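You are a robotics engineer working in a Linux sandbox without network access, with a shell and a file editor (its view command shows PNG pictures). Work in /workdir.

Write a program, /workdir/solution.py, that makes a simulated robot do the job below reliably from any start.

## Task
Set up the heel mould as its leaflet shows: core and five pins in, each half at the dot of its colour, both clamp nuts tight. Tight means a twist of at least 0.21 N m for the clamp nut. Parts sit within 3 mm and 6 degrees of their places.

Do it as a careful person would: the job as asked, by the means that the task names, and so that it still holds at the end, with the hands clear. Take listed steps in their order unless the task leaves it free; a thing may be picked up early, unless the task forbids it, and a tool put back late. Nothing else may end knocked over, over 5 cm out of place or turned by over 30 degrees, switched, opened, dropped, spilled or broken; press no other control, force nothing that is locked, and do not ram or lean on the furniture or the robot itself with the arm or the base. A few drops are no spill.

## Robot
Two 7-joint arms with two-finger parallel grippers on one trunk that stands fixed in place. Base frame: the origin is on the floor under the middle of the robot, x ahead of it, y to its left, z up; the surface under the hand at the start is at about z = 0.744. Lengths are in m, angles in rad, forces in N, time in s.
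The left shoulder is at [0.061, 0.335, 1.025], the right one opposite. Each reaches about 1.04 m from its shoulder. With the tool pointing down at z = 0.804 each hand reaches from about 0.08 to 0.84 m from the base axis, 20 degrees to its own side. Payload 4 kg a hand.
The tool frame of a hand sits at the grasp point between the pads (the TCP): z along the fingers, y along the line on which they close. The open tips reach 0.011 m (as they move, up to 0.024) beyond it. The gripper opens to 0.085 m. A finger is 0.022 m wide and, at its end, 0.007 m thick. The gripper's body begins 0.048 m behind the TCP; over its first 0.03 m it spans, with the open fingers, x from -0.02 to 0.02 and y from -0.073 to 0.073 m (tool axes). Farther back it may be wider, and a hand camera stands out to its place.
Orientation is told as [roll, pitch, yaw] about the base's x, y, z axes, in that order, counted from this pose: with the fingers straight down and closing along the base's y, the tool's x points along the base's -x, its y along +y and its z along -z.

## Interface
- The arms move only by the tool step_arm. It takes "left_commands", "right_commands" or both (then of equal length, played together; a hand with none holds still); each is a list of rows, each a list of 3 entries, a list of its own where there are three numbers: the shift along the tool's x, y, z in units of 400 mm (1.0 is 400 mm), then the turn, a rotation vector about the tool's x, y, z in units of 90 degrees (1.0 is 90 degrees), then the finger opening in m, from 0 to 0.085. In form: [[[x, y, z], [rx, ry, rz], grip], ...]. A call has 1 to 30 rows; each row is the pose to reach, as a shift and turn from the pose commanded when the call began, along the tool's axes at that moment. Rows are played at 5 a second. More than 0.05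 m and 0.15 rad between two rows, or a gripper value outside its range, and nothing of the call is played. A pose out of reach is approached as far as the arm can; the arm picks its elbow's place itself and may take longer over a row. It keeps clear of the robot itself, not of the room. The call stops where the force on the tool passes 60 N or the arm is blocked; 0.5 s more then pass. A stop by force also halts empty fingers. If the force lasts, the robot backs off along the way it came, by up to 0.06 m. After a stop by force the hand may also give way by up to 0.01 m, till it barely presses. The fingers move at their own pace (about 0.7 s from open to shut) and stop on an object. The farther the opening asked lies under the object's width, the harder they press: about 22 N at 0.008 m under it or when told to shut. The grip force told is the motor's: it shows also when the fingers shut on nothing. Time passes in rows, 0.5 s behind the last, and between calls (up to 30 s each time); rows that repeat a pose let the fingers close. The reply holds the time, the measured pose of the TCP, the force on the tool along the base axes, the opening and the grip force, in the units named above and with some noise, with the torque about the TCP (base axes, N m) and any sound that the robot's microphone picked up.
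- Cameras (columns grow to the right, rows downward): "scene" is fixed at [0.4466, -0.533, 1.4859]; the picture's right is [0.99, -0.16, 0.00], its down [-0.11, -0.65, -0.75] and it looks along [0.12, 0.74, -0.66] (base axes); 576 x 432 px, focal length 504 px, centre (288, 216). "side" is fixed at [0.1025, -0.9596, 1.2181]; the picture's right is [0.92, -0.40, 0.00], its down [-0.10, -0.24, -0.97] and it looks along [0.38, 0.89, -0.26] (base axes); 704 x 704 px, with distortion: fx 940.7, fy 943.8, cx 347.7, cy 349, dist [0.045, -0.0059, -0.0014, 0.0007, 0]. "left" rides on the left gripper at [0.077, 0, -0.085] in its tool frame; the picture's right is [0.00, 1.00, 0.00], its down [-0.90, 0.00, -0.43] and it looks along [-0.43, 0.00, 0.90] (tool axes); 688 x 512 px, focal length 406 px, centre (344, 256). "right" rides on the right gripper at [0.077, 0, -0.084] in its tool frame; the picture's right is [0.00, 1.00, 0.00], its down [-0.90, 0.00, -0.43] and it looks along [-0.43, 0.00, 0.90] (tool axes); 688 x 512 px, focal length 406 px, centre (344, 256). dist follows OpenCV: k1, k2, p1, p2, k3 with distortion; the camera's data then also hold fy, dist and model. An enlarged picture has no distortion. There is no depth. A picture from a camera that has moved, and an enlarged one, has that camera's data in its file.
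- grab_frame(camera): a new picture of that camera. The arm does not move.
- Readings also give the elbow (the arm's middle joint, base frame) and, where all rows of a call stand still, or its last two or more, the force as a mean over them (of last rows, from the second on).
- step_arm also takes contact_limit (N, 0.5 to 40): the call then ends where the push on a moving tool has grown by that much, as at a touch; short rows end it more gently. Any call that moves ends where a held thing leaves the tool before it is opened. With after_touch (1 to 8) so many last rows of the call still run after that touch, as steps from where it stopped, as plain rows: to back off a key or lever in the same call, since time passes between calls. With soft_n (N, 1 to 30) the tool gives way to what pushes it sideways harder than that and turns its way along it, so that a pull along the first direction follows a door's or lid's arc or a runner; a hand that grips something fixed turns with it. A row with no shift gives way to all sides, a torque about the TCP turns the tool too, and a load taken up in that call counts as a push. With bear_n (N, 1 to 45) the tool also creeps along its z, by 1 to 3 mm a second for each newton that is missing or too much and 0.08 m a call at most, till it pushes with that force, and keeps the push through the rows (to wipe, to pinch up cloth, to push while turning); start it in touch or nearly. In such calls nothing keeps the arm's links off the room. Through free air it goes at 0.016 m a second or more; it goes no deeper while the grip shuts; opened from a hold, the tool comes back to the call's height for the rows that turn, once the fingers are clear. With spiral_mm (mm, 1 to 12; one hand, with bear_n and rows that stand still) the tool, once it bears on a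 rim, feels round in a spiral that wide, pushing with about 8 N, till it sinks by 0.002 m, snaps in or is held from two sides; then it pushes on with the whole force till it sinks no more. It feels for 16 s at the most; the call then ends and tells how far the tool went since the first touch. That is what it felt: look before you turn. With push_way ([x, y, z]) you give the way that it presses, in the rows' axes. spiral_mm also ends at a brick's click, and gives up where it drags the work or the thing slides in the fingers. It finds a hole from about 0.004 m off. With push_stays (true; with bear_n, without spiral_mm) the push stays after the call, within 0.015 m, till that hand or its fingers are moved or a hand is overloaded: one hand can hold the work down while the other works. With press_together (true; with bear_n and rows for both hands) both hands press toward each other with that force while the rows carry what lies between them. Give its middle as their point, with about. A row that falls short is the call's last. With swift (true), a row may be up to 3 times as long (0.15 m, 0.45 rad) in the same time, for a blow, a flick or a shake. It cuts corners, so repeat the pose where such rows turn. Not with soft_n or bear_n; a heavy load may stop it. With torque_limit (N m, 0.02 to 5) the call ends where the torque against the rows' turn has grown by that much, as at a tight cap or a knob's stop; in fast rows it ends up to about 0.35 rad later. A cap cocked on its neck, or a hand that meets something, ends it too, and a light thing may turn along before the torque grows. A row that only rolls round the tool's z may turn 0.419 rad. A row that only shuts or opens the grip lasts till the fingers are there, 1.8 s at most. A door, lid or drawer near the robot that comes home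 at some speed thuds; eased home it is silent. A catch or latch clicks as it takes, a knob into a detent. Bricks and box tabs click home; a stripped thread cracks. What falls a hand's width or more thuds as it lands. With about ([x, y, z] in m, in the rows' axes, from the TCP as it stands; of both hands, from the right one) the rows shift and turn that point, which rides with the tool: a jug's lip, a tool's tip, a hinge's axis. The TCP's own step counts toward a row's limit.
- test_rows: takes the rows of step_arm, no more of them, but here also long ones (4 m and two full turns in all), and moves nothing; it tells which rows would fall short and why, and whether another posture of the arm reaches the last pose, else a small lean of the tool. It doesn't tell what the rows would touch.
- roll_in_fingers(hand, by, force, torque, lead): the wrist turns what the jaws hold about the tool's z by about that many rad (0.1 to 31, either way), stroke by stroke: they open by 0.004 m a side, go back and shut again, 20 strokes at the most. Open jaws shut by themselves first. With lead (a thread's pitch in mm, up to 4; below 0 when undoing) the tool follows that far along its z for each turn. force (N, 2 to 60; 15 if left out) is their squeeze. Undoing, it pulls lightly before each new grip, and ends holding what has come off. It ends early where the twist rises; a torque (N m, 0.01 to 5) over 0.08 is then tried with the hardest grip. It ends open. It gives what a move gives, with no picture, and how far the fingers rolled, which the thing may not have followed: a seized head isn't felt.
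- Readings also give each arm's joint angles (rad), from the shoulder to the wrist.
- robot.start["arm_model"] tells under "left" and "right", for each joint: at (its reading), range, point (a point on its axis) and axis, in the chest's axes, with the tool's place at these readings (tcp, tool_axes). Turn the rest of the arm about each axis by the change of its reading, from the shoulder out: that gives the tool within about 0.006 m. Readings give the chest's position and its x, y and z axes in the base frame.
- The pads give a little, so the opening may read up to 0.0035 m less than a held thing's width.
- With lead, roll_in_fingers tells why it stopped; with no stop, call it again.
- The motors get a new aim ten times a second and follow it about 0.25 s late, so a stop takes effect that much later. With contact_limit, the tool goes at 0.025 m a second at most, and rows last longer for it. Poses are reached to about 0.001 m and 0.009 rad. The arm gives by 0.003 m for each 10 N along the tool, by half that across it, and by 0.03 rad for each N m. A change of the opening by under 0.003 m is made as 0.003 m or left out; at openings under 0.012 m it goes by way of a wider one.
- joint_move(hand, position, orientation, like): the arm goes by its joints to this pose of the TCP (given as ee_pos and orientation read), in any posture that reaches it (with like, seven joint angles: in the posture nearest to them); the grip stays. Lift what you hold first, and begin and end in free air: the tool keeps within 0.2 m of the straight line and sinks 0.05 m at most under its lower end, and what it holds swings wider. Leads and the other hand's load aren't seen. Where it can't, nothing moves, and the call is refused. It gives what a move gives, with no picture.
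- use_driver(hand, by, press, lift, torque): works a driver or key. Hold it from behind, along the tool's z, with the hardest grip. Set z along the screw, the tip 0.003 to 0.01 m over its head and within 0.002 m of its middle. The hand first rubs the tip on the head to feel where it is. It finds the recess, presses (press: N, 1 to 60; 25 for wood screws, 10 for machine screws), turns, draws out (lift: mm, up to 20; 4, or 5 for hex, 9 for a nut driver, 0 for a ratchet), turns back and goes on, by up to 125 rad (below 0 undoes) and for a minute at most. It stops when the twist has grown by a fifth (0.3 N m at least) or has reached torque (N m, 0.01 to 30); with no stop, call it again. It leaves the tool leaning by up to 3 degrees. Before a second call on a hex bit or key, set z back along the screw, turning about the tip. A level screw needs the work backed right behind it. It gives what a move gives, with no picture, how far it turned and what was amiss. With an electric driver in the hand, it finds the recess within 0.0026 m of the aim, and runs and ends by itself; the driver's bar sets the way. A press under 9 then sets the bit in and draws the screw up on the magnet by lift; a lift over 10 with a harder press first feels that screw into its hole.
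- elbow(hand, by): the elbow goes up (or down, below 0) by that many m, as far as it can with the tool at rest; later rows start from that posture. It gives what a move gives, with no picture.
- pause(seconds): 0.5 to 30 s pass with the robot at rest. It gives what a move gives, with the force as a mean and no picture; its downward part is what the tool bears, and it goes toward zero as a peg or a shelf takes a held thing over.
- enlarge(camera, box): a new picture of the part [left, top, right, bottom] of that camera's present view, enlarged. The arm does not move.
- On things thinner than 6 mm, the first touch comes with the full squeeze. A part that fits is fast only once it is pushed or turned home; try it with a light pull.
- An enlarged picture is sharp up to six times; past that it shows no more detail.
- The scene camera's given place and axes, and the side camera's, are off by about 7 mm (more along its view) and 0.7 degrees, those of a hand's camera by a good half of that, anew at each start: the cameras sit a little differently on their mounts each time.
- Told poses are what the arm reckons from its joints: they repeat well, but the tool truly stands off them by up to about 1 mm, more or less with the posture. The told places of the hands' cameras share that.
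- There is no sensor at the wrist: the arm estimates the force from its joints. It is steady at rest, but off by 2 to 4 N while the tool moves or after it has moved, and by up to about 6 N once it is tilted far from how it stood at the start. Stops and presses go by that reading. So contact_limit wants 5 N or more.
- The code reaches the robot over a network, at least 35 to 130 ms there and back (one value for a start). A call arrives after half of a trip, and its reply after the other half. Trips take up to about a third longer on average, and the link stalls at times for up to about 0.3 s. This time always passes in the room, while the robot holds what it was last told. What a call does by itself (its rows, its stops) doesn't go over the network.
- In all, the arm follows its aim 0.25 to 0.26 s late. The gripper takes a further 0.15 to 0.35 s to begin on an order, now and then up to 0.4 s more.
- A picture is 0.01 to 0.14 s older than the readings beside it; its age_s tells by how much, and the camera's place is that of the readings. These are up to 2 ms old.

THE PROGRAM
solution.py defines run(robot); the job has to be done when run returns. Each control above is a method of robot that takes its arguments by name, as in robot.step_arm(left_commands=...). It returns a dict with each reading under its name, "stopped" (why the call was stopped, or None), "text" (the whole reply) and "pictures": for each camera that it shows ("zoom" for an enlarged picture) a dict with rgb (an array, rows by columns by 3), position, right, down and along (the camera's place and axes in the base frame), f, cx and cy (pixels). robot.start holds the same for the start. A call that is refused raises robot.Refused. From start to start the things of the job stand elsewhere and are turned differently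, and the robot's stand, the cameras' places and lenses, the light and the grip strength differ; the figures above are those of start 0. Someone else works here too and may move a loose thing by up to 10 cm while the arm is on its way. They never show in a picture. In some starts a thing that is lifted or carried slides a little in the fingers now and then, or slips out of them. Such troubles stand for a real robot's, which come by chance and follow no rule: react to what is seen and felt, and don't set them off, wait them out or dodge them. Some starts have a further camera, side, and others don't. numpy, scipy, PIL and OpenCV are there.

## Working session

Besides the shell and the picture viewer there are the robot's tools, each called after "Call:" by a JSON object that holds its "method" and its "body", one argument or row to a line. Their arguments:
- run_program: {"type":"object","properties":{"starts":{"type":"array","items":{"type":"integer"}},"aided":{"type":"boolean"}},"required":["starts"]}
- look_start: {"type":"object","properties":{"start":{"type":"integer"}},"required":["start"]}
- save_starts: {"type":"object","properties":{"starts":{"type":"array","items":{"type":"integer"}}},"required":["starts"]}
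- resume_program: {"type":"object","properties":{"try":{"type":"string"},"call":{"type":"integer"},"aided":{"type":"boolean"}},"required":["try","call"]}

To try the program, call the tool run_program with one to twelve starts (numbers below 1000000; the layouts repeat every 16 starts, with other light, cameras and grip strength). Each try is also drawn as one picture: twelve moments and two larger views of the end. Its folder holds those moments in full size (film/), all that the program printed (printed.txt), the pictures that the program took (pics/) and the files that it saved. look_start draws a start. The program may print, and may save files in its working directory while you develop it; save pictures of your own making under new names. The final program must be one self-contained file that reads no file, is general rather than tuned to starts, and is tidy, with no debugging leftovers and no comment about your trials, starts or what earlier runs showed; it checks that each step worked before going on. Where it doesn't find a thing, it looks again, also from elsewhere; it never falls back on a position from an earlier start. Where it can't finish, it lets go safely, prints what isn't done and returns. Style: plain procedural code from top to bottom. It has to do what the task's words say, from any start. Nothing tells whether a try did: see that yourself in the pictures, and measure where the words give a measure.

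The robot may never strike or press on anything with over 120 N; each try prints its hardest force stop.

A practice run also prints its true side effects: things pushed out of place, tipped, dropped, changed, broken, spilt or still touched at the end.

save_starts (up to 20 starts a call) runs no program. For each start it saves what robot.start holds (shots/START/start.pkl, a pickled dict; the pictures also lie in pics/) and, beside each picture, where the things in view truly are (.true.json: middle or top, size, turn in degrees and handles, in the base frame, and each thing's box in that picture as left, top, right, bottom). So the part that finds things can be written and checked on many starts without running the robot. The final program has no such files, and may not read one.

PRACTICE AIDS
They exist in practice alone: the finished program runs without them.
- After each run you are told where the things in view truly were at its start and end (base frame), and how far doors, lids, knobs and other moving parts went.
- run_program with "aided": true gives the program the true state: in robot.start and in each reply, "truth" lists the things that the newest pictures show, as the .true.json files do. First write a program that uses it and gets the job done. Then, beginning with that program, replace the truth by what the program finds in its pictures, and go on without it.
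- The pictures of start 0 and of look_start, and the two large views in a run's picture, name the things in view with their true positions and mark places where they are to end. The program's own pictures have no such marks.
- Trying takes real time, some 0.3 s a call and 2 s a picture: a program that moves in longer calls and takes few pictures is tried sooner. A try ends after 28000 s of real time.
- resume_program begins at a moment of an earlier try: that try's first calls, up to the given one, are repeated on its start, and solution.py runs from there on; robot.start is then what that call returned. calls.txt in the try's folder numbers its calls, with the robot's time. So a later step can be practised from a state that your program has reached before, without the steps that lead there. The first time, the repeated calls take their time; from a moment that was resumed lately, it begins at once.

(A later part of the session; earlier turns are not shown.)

```bash
cd /workdir && cat src/b_vision.py
```

```text
# ---------------------------------------------------------------- pictures

DIRECTIONS = 12
BENCH_CHROMA = np.float32([-0.155, -0.12])


def told_pose(picture):
    axes = np.stack([picture["right"], picture["down"], picture["along"]], axis=1)
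    return pose_of(picture["position"], Rotation.from_matrix(axes).as_rotvec())


def chroma_of(image):
    """Red and blue, each as the logarithm of its ratio to green."""
    levels = np.log(image + 6.0)
    return levels[..., ::2] - levels[..., 1:2]


def view_of(picture, arm, opening):
    """A hand camera's picture, with its corrected pose and the fingers that stand in it."""
    told = told_pose(picture)
    boxes = gripper_boxes(opening)[:6] + MM * np.array([[-0.8], [0.8]])
    corners = box_corners(boxes)
    fingers = Record(solids=[solid_of(box) for box in corners], middle=np.zeros(3), radius=0.1)
    return Record(image=cv2.GaussianBlur(picture["rgb"].astype(np.float32), (0, 0), 0.8),
                  told=told, pose=told @ arm.correction, tool=told @ inverse(arm.mount),
                  f=picture["f"], centre=np.array([picture["cx"], picture["cy"]]) - 0.5,
                  size=np.array(picture["rgb"].shape[1::-1]), fingers=fingers,
                  bench_chroma=arm.bench_chroma, masks={}, responses={})


def project(view, points):
    local = (points - view.pose[:3, 3]) @ view.pose[:3, :3]
    return local[..., :2] / np.maximum(local[..., 2:], 0.01) * view.f + view.centre


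def unproject(view, pixel, height):
    ray = view.pose[:3, :3] @ np.r_[(pixel - view.centre) / view.f, 1]
    return view.pose[:3, 3] + ray * (height - view.pose[2, 3]) / min(ray[2], -0.05)


def pixel_size(view, point):
    return max((point - view.pose[:3, 3]) @ view.pose[:3, 2], 0.03) / view.f


def in_picture(view, pixels):
    return ((pixels > 3) & (pixels < view.size - 4)).all(axis=-1)


def sample(image, pixels):
    columns = np.clip(np.rint(pixels[..., 0]), 0, image.shape[1] - 1).astype(int)
    rows = np.clip(np.rint(pixels[..., 1]), 0, image.shape[0] - 1).astype(int)
    return image[rows, columns]


def mask_of(view, colour):
    """Pixels of a colour, judged against the bench's green to take out the colour cast, which glare lacks."""
    if not view.masks:
        glare = np.clip((view.image[..., 1:2] - 220) / 30, 0, 1)
        red, blue = np.moveaxis(chroma_of(view.image) - (1 - glare) * view.bench_chroma - glare * BENCH_CHROMA, 2, 0)
        purple, warm = red + blue, red - blue
        view.masks.update(
            bench=(purple < 0.15) & (warm > -0.14) & (warm < 0.18), steel=np.ones(red.shape, bool),
            grey=(purple > 0.15) & (warm > -0.12) & (warm < 0.22),
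            red=(red > 0.38) & (purple > 0.42), blue=(warm < -0.12) & (blue > 0.17),
            brass=(warm > 0.2) & (purple < 0.12) | (glare[..., 0] > 0.6) & (red < 0.38),
            wood=(red > 0.27) & (blue < -0.02) & (purple > 0.06) & (purple < 0.42))
    return view.masks[colour]


def silhouette(view, bodies):
    """Pixels covered by any of the (shape, pose) bodies."""
    mask = np.zeros(view.image.shape[:2], np.uint8)
    for shape, pose in bodies:
        for solid in shape.solids:
            pixels = np.clip(project(view, apply(pose, solid.corners)), -5000, 5000)
            cv2.fillConvexPoly(mask, cv2.convexHull(np.rint(pixels).astype(np.int32)), 1)
    return mask > 0


def disc(radius):
    return cv2.getStructuringElement(cv2.MORPH_ELLIPSE, (2 * int(radius) + 1,) * 2)


def grown(mask, radius):
    return cv2.dilate(mask.astype(np.uint8), disc(radius)) > 0


def hidden(eye, points, bodies):
    """Which points have one of the (shape, pose) bodies between them and the eye."""
    result = np.zeros(len(points), bool)
    sight = unit(points - eye)
    for shape, pose in bodies:
        towards = apply(pose, shape.middle) - eye
        near = np.flatnonzero(towards @ towards - (sight @ towards) ** 2 < shape.radius ** 2)
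        if not len(near):
            continue
        starts = (points[near] - pose[:3, 3]) @ pose[:3, :3]
        rays = (eye - points[near]) @ pose[:3, :3]
        for solid in shape.solids:
            outside = starts @ solid.planes[:, :3].T + solid.planes[:, 3] + 0.2 * MM
            rates = rays @ solid.planes[:, :3].T + 1e-12
            crossing = -outside / rates
            enters = np.where(rates < 0, crossing, 0).max(axis=1)
            leaves = np.where(rates > 0, crossing, 1).min(axis=1)
            result[near] |= enters < leaves
    return result


def in_sight(view, points, bodies):
    return (in_picture(view, project(view, points))
            & ~hidden(view.pose[:3, 3], points, [(view.fingers, view.tool), *bodies]))


def visible_edges(view, shape, pose, others):
    """The edge points in sight, their pixels and picture normals, and the share that is in sight."""
    eye = (view.pose[:3, 3] - pose[:3, 3]) @ pose[:3, :3]
    rows = [shape.edges]
    for x, y, radius, low, high in shape.posts:
        span = max(np.hypot(eye[0] - x, eye[1] - y), radius, 1e-6)
        bearing, aside = np.arctan2(eye[1] - y, eye[0] - x), np.arccos(radius / span)
        rows += [[(x + radius * np.cos(angle), y + radius * np.sin(angle), z, 0, 0, 1)
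                  for z in np.arange(low + 0.5 * MM, high, 1.5 * MM if radius else 4 * MM)]
                 for angle in (bearing - aside, bearing + aside)]
    edges = np.vstack(rows)
    edges = edges[~hidden(eye, edges[:, :3], [(shape, np.eye(4))])]
    points = apply(pose, edges[:, :3])
    seen = in_sight(view, points, others)
    points, tangents = points[seen], edges[seen, 3:] @ pose[:3, :3].T
    pixels = project(view, points)
    along = unit(project(view, points + 0.1 * MM * tangents) - pixels)
    return points, pixels, along[:, ::-1] * (-1, 1), seen.sum() / max(len(seen), 1)


def edge_offsets(view, pixels, normals, span):
    """Distance along each normal to the likeliest edge within span pixels, and its strength."""
    steps = np.arange(-np.ceil(2 * span) - 2, np.ceil(2 * span) + 3) / 2
    profile = 0
    for aside in (-1.5, 0, 1.5):
        start = pixels + aside * normals[:, ::-1] * (1, -1)
        spots = (start[:, None] + steps[:, None] * normals[:, None]).astype(np.float32)
        profile = profile + cv2.remap(view.image, spots, None, cv2.INTER_LINEAR,
                                      borderMode=cv2.BORDER_REPLICATE) / 3
    slope = length(profile[:, 2:] - profile[:, :-2])
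    before, here, after, steps = slope[:, :-2], slope[:, 1:-1], slope[:, 2:], steps[2:-2]
    merit = ((here >= before) & (here > after)) * np.sqrt(here) * np.exp(-(steps / span) ** 2)
    best = np.arange(len(pixels)), merit.argmax(axis=1)
    bend = np.minimum(before[best] - 2 * here[best] + after[best], -1e-6)
    fine = np.clip(0.25 * (before[best] - after[best]) / bend, -0.5, 0.5)
    return steps[best[1]] + fine, here[best] * (merit[best] > 0)


def fit(views, shape, pose, others, spread, span, axes=None):
    """Refine a pose on the pictures' edges, which are sought span metres around the model's.

    spread: how far the pose may shift along and turn about the axes (upright ones if not given).
    """
    axes = pose_of(apply(pose, shape.middle)) if axes is None else axes
    spread, start, change = np.array(spread), inverse(axes) @ pose, np.zeros(6)
    for share in (1, 1, 0.7, 0.5, 0.35, 0.25, 0.2):
        rows, errors = [], []
        for view in views:
            points, pixels, normals, _ = visible_edges(view, shape, pose, others)
            if len(points) < 6:
                continue
            size = pixel_size(view, points.mean(0))
            within = max(share * span / size, 0.4 * MM / size, 1.5)
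            offsets, strengths = edge_offsets(view, pixels, normals, within)
            depths = (points - view.pose[:3, 3]) @ view.pose[:3, 2]
            pull = np.c_[normals * view.f, -(normals * (pixels - view.centre)).sum(1)] / depths[:, None]
            pull = pull @ view.pose[:3, :3].T @ axes[:3, :3]
            row = np.c_[pull, np.cross(apply(inverse(axes), points), pull)] * spread
            rows.append(row[strengths > 4] / (0.4 * within))
            errors.append(offsets[strengths > 4] / (0.4 * within))
        if not rows:
            break
        rows, errors, step = np.vstack(rows), np.concatenate(errors), np.zeros(6)
        for _ in range(5):
            weighted = rows.T / (1 + (errors - rows @ step) ** 2) ** 2
            step = np.linalg.solve(weighted @ rows + np.eye(6), weighted @ errors - change)
        change += step
        pose = axes @ pose_of(*(change * spread).reshape(2, 3)) @ start
    return pose


def grain_of(shape):
    """The detail at which a part is first searched."""
    return max(shape.radius / 40, 0.5 * MM)


def edge_response(view, scale):
    """How much each pixel of the shrunken picture looks like an edge, for each direction."""
    if scale not in view.responses:
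        small = cv2.resize(view.image, None, fx=scale, fy=scale, interpolation=cv2.INTER_AREA)
        dx, dy = (cv2.Sobel(small, cv2.CV_32F, *order) / 8 for order in ((1, 0), (0, 1)))
        cos, sin = (dx * dx - dy * dy).sum(2), 2 * (dx * dy).sum(2)
        power = np.hypot(cos, sin) + 1e-6
        strength = np.sqrt(power) / (np.sqrt(power) + 8)
        view.responses[scale] = np.stack([
            cv2.GaussianBlur(strength * (0.5 + (cos * np.cos(a) + sin * np.sin(a)) / (2 * power)) ** 6, (0, 0), 0.7)
            for a in np.arange(DIRECTIONS, dtype=np.float32) * 2 * np.pi / DIRECTIONS])
    return view.responses[scale]


def slide(view, shape, pose, others, span):
    """Shift a pose level, by up to span, to where its edges match best. Gives (match, pose)."""
    _, pixels, normals, share = visible_edges(view, shape, pose, others)
    if len(pixels) < 8:
        return 0.0, pose
    middle = apply(pose, shape.middle)
    size = pixel_size(view, middle)
    scale = min(1.0, 2 ** (round(2 * np.log2(size / grain_of(shape))) / 2))
    response = edge_response(view, scale)
    limit = int(np.ceil(span / size * scale))
    steps = np.arange(-limit, limit + 1)
    columns, rows = np.rint((pixels + 0.5) * scale - 0.5).astype(int).T
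    ways = np.rint(np.arctan2(normals[:, 1], normals[:, 0]) / np.pi * DIRECTIONS).astype(int) % DIRECTIONS
    rows = np.clip(rows[:, None] + steps, 0, response.shape[1] - 1)
    columns = np.clip(columns[:, None] + steps, 0, response.shape[2] - 1)
    match = response[ways[:, None, None], rows[:, :, None], columns[:, None, :]].mean(axis=0)
    row, column = np.unravel_index(match.argmax(), match.shape)
    spot = unproject(view, project(view, middle) + steps[[column, row]] / scale, middle[2])
    return match.max() * share ** 0.3, shifted(pose, spot - middle)


def rating(view, shape, pose, others):
    """How well the picture's edges bear out the part at this pose (0 to 1), and the share in sight."""
    points, pixels, normals, share = visible_edges(view, shape, pose, others)
    if len(points) < 8:
        return 0.0, 0.0
    slack = 0.6 + 0.25 * MM / pixel_size(view, points.mean(0))
    offsets, strengths = edge_offsets(view, pixels, normals, 2.5 * slack)
    return np.mean((abs(offsets) < slack) * np.clip(strengths / 4 - 0.5, 0, 1)), share


def colouring(view, shape, pose, others):
    """How well the colours fit (0 to 1): the part and its dots have theirs, and its surroundings another."""
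    mask, score = mask_of(view, shape.colour), 1.0
    tops = apply(pose, shape.skin[shape.normals @ pose[2, :3] > 0.4])
    tops = tops[::len(tops) // 150 + 1]
    tops = tops[in_sight(view, tops, [(shape, pose), *others])]
    if len(tops):
        score *= min(1.0, sample(mask, project(view, tops)).mean() / 0.7)
    for point, colour in shape.dots:
        spot = apply(pose, point[None])
        if in_sight(view, spot, others)[0] and not sample(mask_of(view, colour), project(view, spot))[0]:
            score *= 0.3
    margin = 1.5 + 1.5 * MM / pixel_size(view, apply(pose, shape.middle))
    inner = grown(silhouette(view, [(shape, pose)]), margin)
    around = grown(inner, margin) & ~inner & ~silhouette(view, others)
    return score * (1 - mask[around].mean() ** 2) if around.any() else score


def level_spread(shape, height=0.1 * MM):
    return [5 * MM, 5 * MM, height, 1e-4, 1e-4, 2 * MM / shape.radius]


def patches(view, colour, radius, height, others):
    """Points at that height where the picture has a patch of this colour and size, plainest first."""
    mask = mask_of(view, colour) & ~grown(silhouette(view, [(view.fingers, view.tool), *others]), 2)
    pixels = radius / pixel_size(view, unproject(view, view.size / 2, height))
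    scale = min(1.0, 5 / pixels)
    small = cv2.resize(mask.astype(np.float32), None, fx=scale, fy=scale, interpolation=cv2.INTER_AREA)
    near, far = (cv2.GaussianBlur(small, (0, 0), width * pixels * scale, borderType=cv2.BORDER_CONSTANT)
                 for width in (0.6, 1.2))
    contrast = near - far
    rows, columns = np.nonzero((contrast == cv2.dilate(contrast, disc(3))) & (contrast > 0.04))
    order = np.argsort(-contrast[rows, columns])[:12]
    return [unproject(view, (np.array([columns[i], rows[i]]) + 0.5) / scale - 0.5, height) for i in order]


def match(view, shape, spot, floor, others, doubt=0.3 * MM):
    """The best (score, pose) of a part that rests at height floor with its anchor near the spot."""
    anchor, _, radius = shape.anchor
    others = [(other, pose) for other, pose in others
              if length(apply(pose, other.middle) - spot) < other.radius + shape.radius + 0.03]
    found = [(0.0, None)]
    for tilt in shape.tilts:
        turns = shape.turns or (0 if tilt % 180 == 0 else 1)
        step = np.clip(0.005 / shape.radius, 5 * DEG, 12 * DEG)
        guesses = []
        for yaw in np.arange(0, 2 * np.pi / turns, step) if turns else [0]:
            pose = raised(resting(shape, tilt, yaw), floor)
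            pose = shifted(pose, (spot - apply(pose, anchor)) * (1, 1, 0))
            guesses.append(slide(view, shape, pose, others, 0.4 * radius + 3 * grain_of(shape)))
        for likeness, pose in ranked(guesses)[:3]:
            if likeness > 0.15:
                pose = fit([view], shape, pose, others, level_spread(shape, doubt), 3 * grain_of(shape))
                score, share = rating(view, shape, pose, others)
                found.append((score * min(1, share / 0.8) * colouring(view, shape, pose, others), pose))
    return ranked(found)[0]


def ranked(entries):
    return sorted(entries, key=lambda entry: -entry[0])


def detect(view, shape, floor, others, doubt=0.3 * MM):
    """Places where the part may rest on a surface at height floor, as (score, pose), best first."""
    anchor, colour, radius = shape.anchor
    spots = patches(view, colour, radius, floor + apply(resting(shape, 0, 0), anchor)[2], others)
    return ranked(match(view, shape, spot, floor, others, doubt) for spot in spots)
```

```bash
cd /workdir && cat src/c_motion.py src/d_sight.py
```

```text
# ---------------------------------------------------------------- moving the arms

UPPER_ARM, FOREARM, WRIST_TO_TCP = 0.4208, 0.3143, 0.3095
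LONGEST_SPAN = 0.727
FULL_OPENING = 0.085
CRUISE = 0.095
TOUCH = 10.0


class Trouble(Exception):
    """A step didn't work out; the text says how."""


def tool_in(readings, hand):
    turn = Rotation.from_euler("xyz", readings[hand + "_orientation"]).as_rotvec()
    return pose_of(readings[hand + "_ee_pos"], turn) @ DOWN


def arm_of(start, hand):
    picture, tool = start["pictures"][hand], tool_in(start, hand)
    joints = np.array(start["arm_model"][hand]["point"]) @ start["chest axes"] + start["chest position"]
    chroma = chroma_of(picture["rgb"][:300].astype(np.float32)).reshape(-1, 2)
    return Record(hand=hand, side=np.sign(joints[0, 1]), shoulder=np.r_[joints[0, :2], joints[1, 2]],
                  tool=tool, aim=tool, elbow=np.array(start[hand + "_elbow"]), joints=start[hand + "_joint angles"],
                  opening=FULL_OPENING, width=start[hand + "_grip_width"], load=None, hold=None, gripped=0.0,
                  mount=inverse(tool) @ told_pose(picture), correction=np.eye(4), f=picture["f"],
                  size=np.array(picture["rgb"].shape[1::-1]),
                  bench_chroma=np.median(chroma, axis=0))


def between(a, b, share):
    pose = a @ pose_of(turn=share * turn_between(a, b))
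    return shifted(pose, share * (b[:3, 3] - a[:3, 3]))


def close_to(a, b, distance, angle):
    return length(a[:3, 3] - b[:3, 3]) < distance and length(turn_between(a, b)) < angle


def take_readings(arm, reply, target=None):
    """Note a reply. Rows count from the commanded pose, so that is tracked too, as the arm's aim."""
    arm.tool = tool_in(reply, arm.hand)
    arm.elbow = np.array(reply[arm.hand + "_elbow"])
    arm.joints = reply[arm.hand + "_joint angles"]
    arm.width = reply[arm.hand + "_grip_width"]
    reached = target is not None and not reply["stopped"] and close_to(arm.tool, target, 2.5 * MM, 0.02)
    arm.aim = between(target, arm.tool, 0.3) if reached else arm.tool
    return reply


def named(job, name):
    return [thing for thing in job.things if thing.name == name]


def middle_of(thing):
    return apply(thing.pose, thing.shape.middle)


def forget(thing):
    if thing.pose is not None:
        thing.last_seen, thing.pose, thing.score = middle_of(thing), None, 0.0


def lose(thing, how):
    forget(thing)
    raise Trouble(f"the {thing.name} {how}")


def held_pose(arm):
    return arm.tool @ inverse(arm.hold)


def unload(arm):
    thing, arm.load = arm.load, None
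    thing.pose = held_pose(arm)
    return thing


def follow(job, arm, poses, pace=0.045, **options):
    """Go through the poses in straight lines, pace metres a row. Gives why it stopped, or None."""
    while poses:
        steps = []
        for a, b in zip([arm.aim] + poses, poses):
            count = 1 + int(max(length(b[:3, 3] - a[:3, 3]) / pace, length(turn_between(a, b)) / 0.145))
            steps += [between(a, b, (i + 1) / count) for i in range(count)]
        steps, poses = steps[:30], steps[30:]
        rows = [[((inverse(arm.aim) @ step)[:3, 3] / 0.4).tolist(),
                 (turn_between(arm.aim, step) / (90 * DEG)).tolist(), float(arm.opening)] for step in steps]
        reply = take_readings(arm, job.robot.step_arm(**{arm.hand + "_commands": rows}, **options), steps[-1])
        if arm.load is not None and ("left the tool" in reply["text"] or arm.width < arm.gripped / 3):
            lose(unload(arm), "slipped out of the fingers")
        if reply["stopped"]:
            return reply["stopped"]
    return None


def set_fingers(job, arm, opening):
    if opening != arm.opening:
        arm.opening = opening
        follow(job, arm, [arm.aim] * 2)


def posture(arm, tool, elbow=None):
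    """The arm's figures for a tool pose, with the elbow at its highest unless it is given."""
    wrist = tool[:3, 3] - WRIST_TO_TCP * tool[:3, 2]
    span, way = length(wrist - arm.shoulder), unit(wrist - arm.shoulder)
    if elbow is None:
        along = (UPPER_ARM ** 2 - FOREARM ** 2 + span ** 2) / (2 * span)
        elbow = arm.shoulder + along * way + np.sqrt(max(UPPER_ARM ** 2 - along ** 2, 0)) * unit(UP - way * way[2])
    forearm = unit(wrist - elbow)
    hinge = unit(np.cross(elbow - arm.shoulder, forearm))
    twist = np.arctan2(tool[:3, 2] @ hinge, tool[:3, 2] @ np.cross(hinge, forearm))
    x, y, z = forearm @ tool[:3, :3]
    return Record(span=span, way=way, elbow=elbow, twist=twist, bend=np.arccos(z), roll=np.arctan2(y, x))


def strain(arm, tool):
    """0 where the arm is at ease, 1 or so near a limit, infinite beyond one."""
    state = posture(arm, tool)
    slack = np.array([(LONGEST_SPAN - state.span) / 0.03, (state.span - 0.27) / 0.05,
                      (1.97 - state.bend) / 0.2, (state.bend - 0.3) / 0.2,
                      (100 * DEG - abs(state.twist)) / (25 * DEG), (162 * DEG - abs(state.roll)) / (25 * DEG)])
    return (np.maximum(1 - slack, 0) ** 2).sum() if slack.min() >= 0 else np.inf


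def within_reach(arm, tool):
    state = posture(arm, tool)
    return shifted(tool, -max(state.span - LONGEST_SPAN, 0) * 1.1 * state.way * (1, 1, 0))


def gaps(points, tool, boxes):
    """The least distance of the points from each box of the tool, below 0 if one is inside."""
    local = (points - tool[:3, 3]) @ tool[:3, :3]
    result = np.full(len(boxes), 0.02)
    local = local[((local > boxes[:, 0].min(0) - 0.02) & (local < boxes[:, 1].max(0) + 0.02)).all(axis=1)]
    for i, (low, high) in enumerate(boxes):
        level = local[(local[:, 2] > low[2] - 0.02) & (local[:, 2] < high[2] + 0.02)]
        if len(level):
            result[i] = min(0.02, np.maximum(low - level, level - high).max(axis=1).min())
    return result


def lowest(tool, boxes):
    return apply(tool, box_corners(boxes))[..., 2].min()


def swept_boxes(arm):
    """The boxes of the gripper and of what it carries."""
    boxes = gripper_boxes(arm.width)
    if arm.load is None:
        return boxes
    corners = apply(inverse(arm.hold), arm.load.shape.corners)
    return np.vstack([boxes, [[corners.min(0), corners.max(0)]]])


def bodies(job, *left_out):
    """(shape, pose) of every thing whose place is known."""
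    return [(thing.shape, thing.pose) for thing in job.things
            if thing.pose is not None and not any(thing is other for other in left_out)]


def obstacles(job, *left_out):
    return np.vstack([job.clutter] + [apply(pose, shape.skin[shape.normals @ pose[2, :3] > -0.5])
                                      for shape, pose in bodies(job, *left_out)])


def swing(arm, corners):
    """Poses through the corners, rolled so that the last joint doesn't run into its stop."""
    felt = posture(arm, arm.tool, arm.elbow).roll
    first = felt + (posture(arm, corners[0]).roll - felt + np.pi) % (2 * np.pi) - np.pi
    last = posture(arm, corners[-1]).roll
    axis = np.cross(corners[0][:3, 2], corners[-1][:3, 2])
    lean = unit(axis) * np.arctan2(length(axis), corners[0][:3, 2] @ corners[-1][:3, 2])
    places = np.array([corner[:3, 3] for corner in corners])
    count = 2 + int(max(length(np.diff(places, axis=0)).max() * (len(places) - 1) / 0.042,
                        (abs(last - first) + length(lean)) / 0.125))
    path = []
    for share in np.arange(1, count) / count:
        pose = pose_of(turn=share * lean) @ corners[0]
        pose[:3, 3] = [np.interp(share, np.linspace(0, 1, len(places)), values) for values in places.T]
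        pose = within_reach(arm, pose)
        path.append(pose @ yawed(posture(arm, pose).roll - first - share * (last - first)))
    return path


def route(job, arm, target):
    """A way up, across and down that keeps the hand and its load clear of everything known."""
    boxes, points = swept_boxes(arm), obstacles(job, arm.load)
    points = points[points[:, 2] > job.floor + CRUISE - 0.03]

    def aloft(pose):
        return within_reach(arm, raised(pose, max(job.floor + CRUISE - lowest(pose, boxes), 0)))

    start, end = aloft(arm.aim), aloft(target)
    options = []
    for back in (0.0, 0.05, 0.1, 0.16, 0.24):
        detour = [shifted(between(start, end, share), (-back, 0, 0)) for share in (1 / 3, 2 / 3)]
        path = [aloft(pose) for pose in swing(arm, [start, *detour, end])]
        options.append((min(gaps(points, pose, boxes).min() for pose in path) - 0.01 * back, path))
        if options[-1][0] > 0.012:
            break
    return [start, *max(options, key=lambda option: option[0])[1], end, target]


def approach(job, arm, target):
    """Move through free air to a pose, or as near to it as the arm can get."""
    for _ in range(3):
        if close_to(arm.tool, target, 3 * MM, 0.02):
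            return
        sag = posture(arm, arm.tool).elbow[2] - arm.elbow[2]
        if sag > 0.08:
            take_readings(arm, job.robot.elbow(hand=arm.hand, by=float(sag)))
        if follow(job, arm, route(job, arm, target)):
            raise Trouble(f"the {arm.hand} hand was stopped on its way")


def travel(job, arm, target):
    approach(job, arm, target)
    if not close_to(arm.tool, target, 6 * MM, 0.04):
        raise Trouble(f"the {arm.hand} hand didn't get where it was sent")


def untwist(job, arm):
    """Bring an arm whose shoulder is wound round towards its stop into the ordinary posture."""
    if abs(arm.joints[0]) > 90 * DEG:
        like = [0.0, 0.4, 0.0, 1.5, 0.0, 1.3, float(np.clip(arm.joints[6], -2.5, 2.5))]
        turn = Rotation.from_matrix((arm.tool @ DOWN)[:3, :3]).as_euler("xyz")
        take_readings(arm, job.robot.joint_move(hand=arm.hand, position=arm.tool[:3, 3].tolist(),
                                                orientation=turn.tolist(), like=like))


def gazing(arm, point, distance, bearing, slant, row=0.0):
    """Tool pose whose camera sees a point from that bearing, slant radians off the vertical.

    row: the angle by which the point lies from the middle of the picture towards the fingers.
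    """
    camera = pose_of(point) @ yawed(bearing) @ pose_of(turn=(0, slant, 0)) @ pose_of(distance * UP)
    camera = camera @ DOWN @ yawed(-90 * DEG) @ pose_of(turn=(row, 0, 0))
    return camera @ inverse(arm.mount)


def outward(job, arm, points):
    """How far points lie from the mould along the bench, towards the arm's own side."""
    along = job.base.pose[:3, np.argmax(abs(job.base.pose[1, :2]))]
    return (points - job.base.pose[:3, 3]) @ along * np.sign(along[1]) * arm.side


def stand_by(job, arm, clear_of=None):
    """Wait on the arm's own side with the camera on the mould, or farther out, clear of a point."""
    post = gazing(arm, job.base.pose[:3, 3], 0.48, arm.side * 112 * DEG, 53 * DEG, 8 * DEG)
    if clear_of is not None and outward(job, arm, clear_of) > 0.07:
        post = shifted(post, (0, 0.07 * arm.side, 0))
    approach(job, arm, post)
    set_fingers(job, arm, FULL_OPENING)


def make_way(job, arm, point=None):
    """Send the other arm aside, so that this one can work at the point or at the mould."""
    for other in job.arms:
        if other is not arm:
            stand_by(job, other, point)


# ---------------------------------------------------------------- finding things

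BENCH_HEIGHT = 0.744
STATION_END = 0.55
SURE, LIKELY = 0.78, 0.55


def look(job, arm, point=None, radius=0.0):
    """A view from the arm's camera, enlarged to show that radius around a point if one is given."""
    if point is not None:
        camera = Record(pose=arm.tool @ arm.mount @ arm.correction, f=arm.f, centre=arm.size / 2)
        share = max(2 * radius / pixel_size(camera, point) / arm.size[1], 1 / 6)
        if share < 0.9:
            size = np.rint(share * arm.size)
            corner = np.clip(np.rint(project(camera, point) - size / 2), 0, arm.size - size)
            reply = job.robot.enlarge(camera=arm.hand, box=[int(v) for v in (*corner, *(corner + size))])
            return view_of(reply["pictures"]["zoom"], arm, arm.width)
    return view_of(job.robot.grab_frame(camera=arm.hand)["pictures"][arm.hand], arm, arm.width)


def overhead(arm, point, way):
    """A pose from which the camera looks straight down on a point; it rides on the outer side if way is 1."""
    return within_reach(arm, gazing(arm, point, 0.42, way * arm.side * 90 * DEG, 0))


def find_base(job):
    """Look for the base plate from where the hands are, then from over the bench."""
    moves = [(arm, arm.tool) for arm in job.arms]
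    moves += [(arm, overhead(arm, (x, arm.tool[1, 3], job.floor), -1)) for x in (0.6, 0.45) for arm in job.arms]
    for arm, pose in moves:
        approach(job, arm, pose)
        for score, found in detect(look(job, arm), job.base.shape, job.floor, [], 0.01)[:1]:
            if score > LIKELY:
                job.base.pose = found
                return
    raise Trouble("the base plate is nowhere to be seen")


def calibrate(job, arm):
    """Look at the base plate from all round, to learn how the camera truly sits on the hand."""
    shape, centre = job.base.shape, job.base.pose[:3, 3]
    home = np.arctan2(*(arm.shoulder - centre)[1::-1])
    marks = MM * np.array([(x, y, 0) for x in (-95, 95) for y in (-65, 65)] + [(x, y, 54) for x, y in STUDS])
    sightings = []
    for bearing, aside, back in ((-50, 0, 28), (-135, -18, 5), (135, 0, -8), (50, 18, 5)):
        lean = yawed(home) @ pose_of(turn=(aside * DEG, back * DEG, 0))
        approach(job, arm, within_reach(arm, pose_of(centre) @ lean
                                      @ gazing(arm, (0, 0, 0), 0.29, bearing * DEG, 15 * DEG, -10 * DEG)))
        view = look(job, arm)
        pose = slide(view, shape, job.base.pose, [], 0.025)[1]
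        for span in (6 * MM, 2 * MM):
            pose = fit([view], shape, pose, [], [0.01] * 3 + [0.02] * 3, span)
        if rating(view, shape, pose, [])[0] > LIKELY:
            sightings.append((view, project(view, apply(pose, marks))))
    if len(sightings) < 3:
        raise Trouble(f"the {arm.hand} camera can't make out the base plate")

    def unpacked(values):
        return pose_of(values[:3], values[3:6]), job.base.pose @ pose_of(values[6:9], values[9] * UP)

    def misfit(values):
        correction, base = unpacked(values)
        for view, _ in sightings:
            view.pose = view.told @ correction
        return np.concatenate([(project(view, apply(base, marks)) - pixels).ravel() for view, pixels in sightings]
                              + [30 * values[:6]])

    arm.correction, base = unpacked(least_squares(misfit, np.zeros(10), loss="soft_l1", x_scale=0.01).x)
    return base


def notice(job, arm, things):
    """Look for the things from where the arm is, enlarging whatever may be one of them."""
    view = look(job, arm)
    for thing in things:
        if thing.score > SURE:
            continue
        others = bodies(job, thing)
        for score, pose in detect(view, thing.shape, job.floor, others)[:3]:
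            if thing.score < SURE and score > max(0.25, thing.score - 0.25):
                spot = apply(pose, thing.shape.anchor[0])
                score, pose = match(look(job, arm, spot, 2 * thing.shape.radius), thing.shape, spot, job.floor, others)
                if score > max(thing.score, LIKELY):
                    thing.score, thing.pose = score, pose
    return view


def clutter_in(job, views):
    """Points over whatever else stands on the bench.

    Small things are taken as 5 cm high, large ones as rising steeply away from the robot, like the leaflet.
    """
    cell = 5 * MM
    grid = np.stack(np.meshgrid(np.arange(0.2, 1.1, cell), np.arange(-0.7, 0.7, cell), job.floor, indexing="ij"),
                    axis=-1)[:, :, 0]
    bare, known = np.zeros((2, *grid.shape[:2]), bool)
    for view in views:
        pixels = project(view, grid)
        seen = in_picture(view, pixels) & ~sample(grown(silhouette(view, [(view.fingers, view.tool)]), 8), pixels)
        bare |= seen & sample(cv2.medianBlur(mask_of(view, "bench").astype(np.uint8), 7) > 0, pixels)
        known |= seen & sample(grown(silhouette(view, bodies(job)), 2), pixels)
    covered = ~bare & ~known & (np.cumsum(bare, axis=0) > 4)
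    covered = cv2.morphologyEx(covered.astype(np.uint8), cv2.MORPH_OPEN, disc(3))
    _, labels, figures, _ = cv2.connectedComponentsWithStats(covered)
    large = (covered > 0) & (figures[labels, cv2.CC_STAT_AREA] * cell ** 2 > 0.02)
    ramp = np.minimum(1.9 * cell * np.cumsum(np.cumsum(large, axis=0) > 0, axis=0), 0.3)
    heights = np.maximum(ramp, 0.05 * ((covered > 0) & ~large))
    tops = (grid + heights[..., None] * UP)[:, ::2][(heights[:, ::2] > 0) & (heights[:, ::2] < 0.3)]
    ends = grid[::3][abs(abs(outward(job, job.arms[0], grid[::3])) - STATION_END) < cell / 2]
    walls = [ends + height * UP for height in np.arange(0, 0.5, 0.02)]
    return np.vstack([tops, *walls]), grid[~grown(~bare & ~known, 6)]


def missing(job):
    return [thing for thing in job.things if thing.pose is None and thing.name != "pin"]


def survey(job):
    """Go over the whole bench with both cameras, for the things whose places aren't known."""
    things, views = missing(job), []
    for arm in job.arms[::-1]:
        make_way(job, arm)
        set_fingers(job, arm, FULL_OPENING)
        for out, way in ((0.06, -1), (0.25, -1), (0.3, 1)):
            approach(job, arm, overhead(arm, job.base.pose[:3, 3] + (-0.02, arm.side * out, -PLATE_HEIGHT), way))
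            views.append(notice(job, arm, things))
    job.clutter, job.room = clutter_in(job, views)


def rack_seats(job):
    """The poses of pins in those holes of the rack in which none is known to stand."""
    seats = [job.rack.pose @ pose_of(MM * np.r_[hole, 5]) for hole in RACK_HOLES if job.rack.pose is not None]
    pins = [pose for shape, pose in bodies(job) if shape is SHAPES["pin"]]
    return [seat for seat in seats if all(length((pin - seat)[:3, 3]) > 5 * MM for pin in pins)]


def views_of_mould(job, point, radius):
    """Both cameras' views of a place at the mould, each set right by the base plate that it shows."""
    views = [look(job, arm, point, 0.085) for arm in job.arms]
    hands = [(view.fingers, view.tool) for view in views]
    for i, arm in enumerate(job.arms):
        seen = fit([views[i]], job.base.shape, job.base.pose, bodies(job, job.base) + hands,
                   [0.7 * MM] * 3 + [0.001] * 3, 2 * MM)
        if radius < 0.03:
            views[i] = look(job, arm, point, radius + 0.015)
        views[i].pose = job.base.pose @ inverse(seen) @ views[i].pose
    return views, hands


def joint_rating(views, shape, pose, others):
    scores, shares = np.transpose([rating(view, shape, pose, others) for view in views])
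    return scores @ shares / max(shares.sum(), 0.3)


def nearest_first(*limits):
    """All rows of whole numbers within these limits either way, the smallest first."""
    return sorted(product(*(range(-limit, limit + 1) for limit in limits)), key=length)


def best_fit(views, shape, guesses, others, spread, span, axes=None):
    """The (score, pose) of the first sure fit from one of the guesses, or else of the best."""
    found = []
    for guess in guesses:
        pose = fit(views, shape, guess, others, spread, span, axes)
        found.append((joint_rating(views, shape, pose, others), pose))
        if found[-1][0] > SURE:
            break
    return ranked(found)[0]


def inspect(job, thing, place):
    """Look for a part at a place on the mould or in the rack, or a little above it. Tells whether it is there."""
    views, hands = views_of_mould(job, apply(place, thing.shape.middle), thing.shape.radius)
    if thing.name == "clamp nut":
        guesses = [raised(place, height * MM) @ yawed(turn * DEG)
                   for height in range(0, 10, 2) for turn in range(0, 51, 13)]
    else:
        tip = 2 * MM / thing.shape.radius
        guesses = [raised(place, 2 * MM * z) @ pose_of(turn=(tip * x, tip * y, 0))
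                   for x, y, z in nearest_first(*((1, 2, 4) if thing.shape.turns else (0, 0, 4))) if z >= 0]
    score, pose = best_fit(views, thing.shape, guesses, bodies(job, thing) + hands,
                           [MM, MM, MM, 0.02, 0.02, 0.04], 1.5 * MM)
    if score > LIKELY:
        thing.score, thing.pose = score, pose
    return score > LIKELY


def confirm(job, arm, thing):
    """Measure a thing's place anew, as it may have been moved. Tells whether it is still there."""
    view, others = look(job, arm, middle_of(thing), thing.shape.radius + 0.02), bodies(job, thing)
    pose = fit([view], thing.shape, thing.pose, others, level_spread(thing.shape), 3 * MM)
    thing.score = rating(view, thing.shape, pose, others)[0]
    if thing.score > LIKELY:
        thing.pose = pose
    else:
        forget(thing)
    return thing.pose is not None


def look_around(job, point):
    """Look down on a place: check the loose things round it, and look for all that are missing."""
    arm = max(job.arms, key=lambda arm: outward(job, arm, point))
    make_way(job, arm)
    approach(job, arm, overhead(arm, np.r_[point[:2], job.floor], 1 if outward(job, arm, point) > 0.25 else -1))
    set_fingers(job, arm, FULL_OPENING)
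    for thing in job.things:
        if not thing.seated and thing.pose is not None and thing.name != "pin":
            if length((middle_of(thing) - point)[:2]) < 0.1 + thing.shape.radius / 2:
                confirm(job, arm, thing)
    notice(job, arm, missing(job))


def count_pins(job):
    """See which holes of the rack still hold a pin."""
    pins = [pin for pin in named(job, "pin") if not pin.seated]
    for pin in pins:
        forget(pin)
    for arm in job.arms:
        stand_by(job, arm)
    for seat in rack_seats(job):
        if pins and inspect(job, pins[-1], seat):
            pins.pop()


def seek(job, thing, goal):
    """Find a thing again: at its place, near where it was last seen, or anywhere on the bench."""
    if thing.last_seen is not None:
        if length(thing.last_seen[:2] - goal[:2, 3]) < 0.04:
            for arm in job.arms:
                stand_by(job, arm)
            if inspect(job, thing, goal):
                return
        look_around(job, thing.last_seen)
    if thing.name == "pin":
        count_pins(job)
    if thing.pose is None:
        survey(job)
    if thing.pose is None:
        raise Trouble(f"the {thing.name} is nowhere to be seen")
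```

```bash
cd /workdir && cat src/e_plan.py src/g_job.py
```

```text
# ---------------------------------------------------------------- choosing a grip

HOVER = 0.055
CLEARANCE = 9 * MM


def opening_for(hold):
    return hold.width + CLEARANCE


def is_upright(hold):
    return hold.tool[2, 2] < -0.999


def twins(shape, pose):
    """The poses in which a part looks and fits the same."""
    count = shape.turns or 24
    return [pose @ yawed(2 * np.pi * i / count) for i in range(count)]


def effort(job, arm, tool, rise):
    """The cost of having the tool at a pose and of rising from it; infinite where the arm can't."""
    out = outward(job, arm, apply(tool, np.array([[0, 0, 0], [0, 0, -WRIST_TO_TCP]])))
    if abs(tool[2, 1]) > 0.15 or tool[2, 2] > -0.2 or out.min() < -0.15 or out.max() > STATION_END - 0.06:
        return np.inf
    watched_from = (np.cos(112 * DEG), -arm.side * np.sin(112 * DEG))
    return (strain(arm, tool) + strain(arm, raised(tool, rise)) + np.arccos(-tool[2, 2].clip(-1, 1)) / (20 * DEG)
            + 0.3 * (tool[:2, 0] @ watched_from) ** 2 + 0.15 * (1 - arm.side * tool[1, 0]))


def crowding(job, points, tool, opening):
    """The cost of having the open gripper this near to the points; infinite where it would touch."""
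    boxes = gripper_boxes(opening)
    bottom = lowest(tool, boxes[:6])
    if bottom < job.floor + 0.4 * MM or lowest(tool, boxes[6:]) < job.floor + 8 * MM:
        return np.inf
    room = gaps(points[points[:, 2] > bottom - 0.4 * MM], tool, boxes)
    room = min(room[:6].min(), room[6:].min() / 3)
    return 5 * max(1 - room / (5 * MM), 0) ** 2 if room > 0.8 * MM else np.inf


def stances(job, thing, pose, grips, rise, points):
    """For each (arm, hold) grip, the (cost, twin pose) of the best way to stand with the part at a pose."""
    points = points[length(points[:, :2] - pose[:2, 3]) < 0.15 + 2 * (points[:, 2] - job.floor)]
    poses, found = twins(thing.shape, pose), []
    for arm, hold in grips:
        best = (np.inf, None)
        for cost, twin in ranked((effort(job, arm, twin @ hold.tool, rise), twin) for twin in poses)[::-1]:
            if cost < best[0]:
                cost += crowding(job, points, twin @ hold.tool, opening_for(hold))
                best = (cost, twin) if cost < best[0] else best
        found.append(best)
    return found


def rests(job, thing, points):
    """Poses in which a part can be put down: at a few roomy spots before the mould, a pin in the rack."""
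    if thing.name == "pin":
        return rack_seats(job)
    room = cKDTree(points[:, :2]).query(job.room[:, :2])[0] - thing.shape.radius
    merit = np.minimum(room, 0.07) - 0.2 * length(job.room[:, :2] - job.base.pose[:2, 3] * (0.7, 0.5))
    spots = []
    for spot in job.room[np.argsort(-merit)][np.sort(-merit) < 0.2 - merit.max()]:
        if len(spots) < 4 and all(length(spot - other) > 0.08 for other in spots):
            spots.append(spot)
    return [shifted(resting(thing.shape, tilt, yaw * DEG), spot)
            for spot in spots for tilt in thing.shape.tilts if tilt <= 90
            for yaw in (range(0, 360, 30) if tilt or thing.shape.turns else [0])]


def plan(job, thing, step):
    """The next move for a part: straight to its place, or else to a spot where it can be gripped anew.

    Grips that were tried on it before count as dearer, so that one that fails isn't repeated for ever.
    """
    points = obstacles(job, thing)
    grips = [(arm, hold) for arm in job.arms for hold in thing.shape.holds]
    taking = [(cost + 0.5 * thing.tried.count(i), twin)
              for i, (cost, twin) in enumerate(stances(job, thing, thing.pose, grips, HOVER, points))]
    rise = step.path[0][2, 3] - step.path[-1][2, 3] + 0.01
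    placing = stances(job, thing, step.host.pose @ step.path[-1], grips, rise, points)
    if step.name == "clamp nut":
        placing = [entry if is_upright(hold) else (np.inf, None) for entry, (_, hold) in zip(placing, grips)]
    moves = [Record(cost=taking[i][0] + cost, grip=i, end=end, final=True) for i, (cost, end) in enumerate(placing)]
    if min(move.cost for move in moves) > 5:
        firsts, lasts = ([i for i, (cost, _) in enumerate(found) if cost < min(min(found, key=lambda e: e[0])[0] + 3, 99)]
                         for found in (taking, placing))
        for rest in rests(job, thing, points):
            onward = stances(job, thing, rest, [grips[i] for i in lasts], HOVER, points)
            onward = min([cost + placing[i][0] for i, (cost, _) in zip(lasts, onward)], default=np.inf)
            ends = stances(job, thing, rest, [grips[i] for i in firsts], HOVER, points) if onward < 99 else []
            moves += [Record(cost=2 + taking[i][0] + cost + onward, grip=i, end=end, final=False)
                      for i, (cost, end) in zip(firsts, ends)]
    move = min(moves, key=lambda move: move.cost)
    if move.cost == np.inf:
        raise Trouble(f"there is no way to grip the {thing.name} where it is")
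    thing.tried.append(move.grip)
    (move.arm, move.hold), move.start = grips[move.grip], taking[move.grip][1]
    return move


# ---------------------------------------------------------------- the job

def thing_of(name):
    return Record(name=name, shape=SHAPES[name], pose=None, score=0.0, last_seen=None,
                  seated=name == "base plate", tried=[])


def job_of(robot):
    things = [thing_of(name) for name in [*SHAPES, "clamp nut"] + ["pin"] * 4]
    job = Record(robot=robot, arms=[arm_of(robot.start, hand) for hand in HANDS], things=things,
                 floor=BENCH_HEIGHT, clutter=np.zeros((0, 3)), room=np.zeros((0, 3)))
    job.base, job.rack = named(job, "base plate") + named(job, "pin rack")
    return job


def step_of(name, host, place, way):
    """place: (x, y, z) on the host. way: the part's way in, as rows of x and y from its place, z and pitch."""
    path = [pose_of(MM * np.array([place[0] + x, place[1] + y, z]), (0, pitch * DEG, 0)) for x, y, z, pitch in way]
    return Record(name=name, host=host, goal=pose_of(MM * np.array(place)), path=path, thing=None,
                  height=MM * (10 if name == "clamp nut" else 1.5))


def straight(start, end):
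    return [(0, 0, start, 0), (0, 0, end, 0)]


def leaflet(base, top):
    """The steps in their order. The core goes in round end first, the halves slide in from where there is room."""
    return [step_of("core", base, (0, 0, -12),
                    [(-1.5, 0, 5, 10), (-1.5, 0, -0.8, 10), (0.6, 0, -0.8, 10), (0.5, 0, -3.5, 0), (0, 0, -12, 0)]),
            *[step_of("pin", base, (*hole, -12), straight(2.5, -4.5)) for hole in PIN_HOLES],
            step_of("chase frame", base, (0, 0, 0), straight(56.5, 0)),
            step_of("red half", base, (0, 0, 0), [(0, 1.2, 21, 0), (0, 1.2, 8, 0), (0, -0.8, 3, 0), (0, -0.8, 0, 0)]),
            step_of("blue half", base, (0, 0, 0), [(0, 2, 28.5, 0), (0, 2, 22, 0), (0, 0.1, 17, 0), (0, 0.1, 0, 0)]),
            step_of("top plate", base, (0, 0, 26), straight(56.5, 26)),
            step_of("sprue bush", top, (0, 0, 0.5), straight(16.5, 0.5)),
            *[step_of("clamp nut", base, (*stud, 40), straight(56.5, 48)) for stud in STUDS]]


def get_bearings(job):
    """Find the base plate, learn how the cameras sit, and map the bench."""
    for arm in job.arms:
        untwist(job, arm)
    find_base(job)
    poses = []
    for arm in job.arms:
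        make_way(job, arm, job.base.pose[:3, 3] - (0, 0.12 * arm.side, 0))
        poses.append(calibrate(job, arm))
    job.base.pose = between(*poses, 0.5)
    job.floor = job.base.pose[2, 3] - PLATE_HEIGHT
    survey(job)
    for pin, seat in zip(named(job, "pin"), rack_seats(job)):
        pin.pose = seat
    return True


def fit_part(job, step):
    """Take a step further. Tells whether its part has been seen to sit at its place."""
    thing = step.thing = next(thing for thing in named(job, step.name) if not thing.seated)
    goal = step.host.pose @ step.goal
    if thing.pose is None:
        seek(job, thing, goal)
    if not is_over(thing, goal, step.height):
        bring(job, step, goal)
    if thing.pose is not None and is_over(thing, goal, step.height):
        if thing.name == "clamp nut":
            run_down(job, thing, goal)
        thing.seated = True
    return thing.seated


def clamp(job, steps):
    """Tighten the nuts in turn. Tells whether neither gave any more."""
    return all([tighten(job, step.thing, step.host.pose @ step.goal) for step in steps[::-1]])


def empty_hands(job):
    for arm in job.arms:
        if arm.load is not None:
            put_aside(job, arm)


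def withdraw(job):
    """Take both hands away from the work, the lower one first."""
    if job.base.pose is not None:
        for arm in sorted(job.arms, key=lambda arm: arm.tool[2, 3]):
            stand_by(job, arm)
    return True


def persist(job, task, *details):
    """Repeat a task, with empty hands each time, till it tells that it is done or seems hopeless."""
    for _ in range(9):
        try:
            empty_hands(job)
            if task(job, *details):
                return True
        except (Trouble, job.robot.Refused) as trouble:
            print(f"Setback: {trouble}.")
    return False


def run(robot):
    job = job_of(robot)
    steps = leaflet(job.base, *named(job, "top plate"))
    tasks = [("finding the parts", get_bearings), *[(step.name, fit_part, step) for step in steps],
             ("tightening the nuts", clamp, steps[-2:])]
    while tasks and persist(job, *tasks[0][1:]):
        tasks.pop(0)
    if not persist(job, withdraw):
        tasks.append(("clearing the hands", withdraw))
    print("Not done: " + ", ".join(task[0] for task in tasks) + "." if tasks else "The heel mould is set up.")
```

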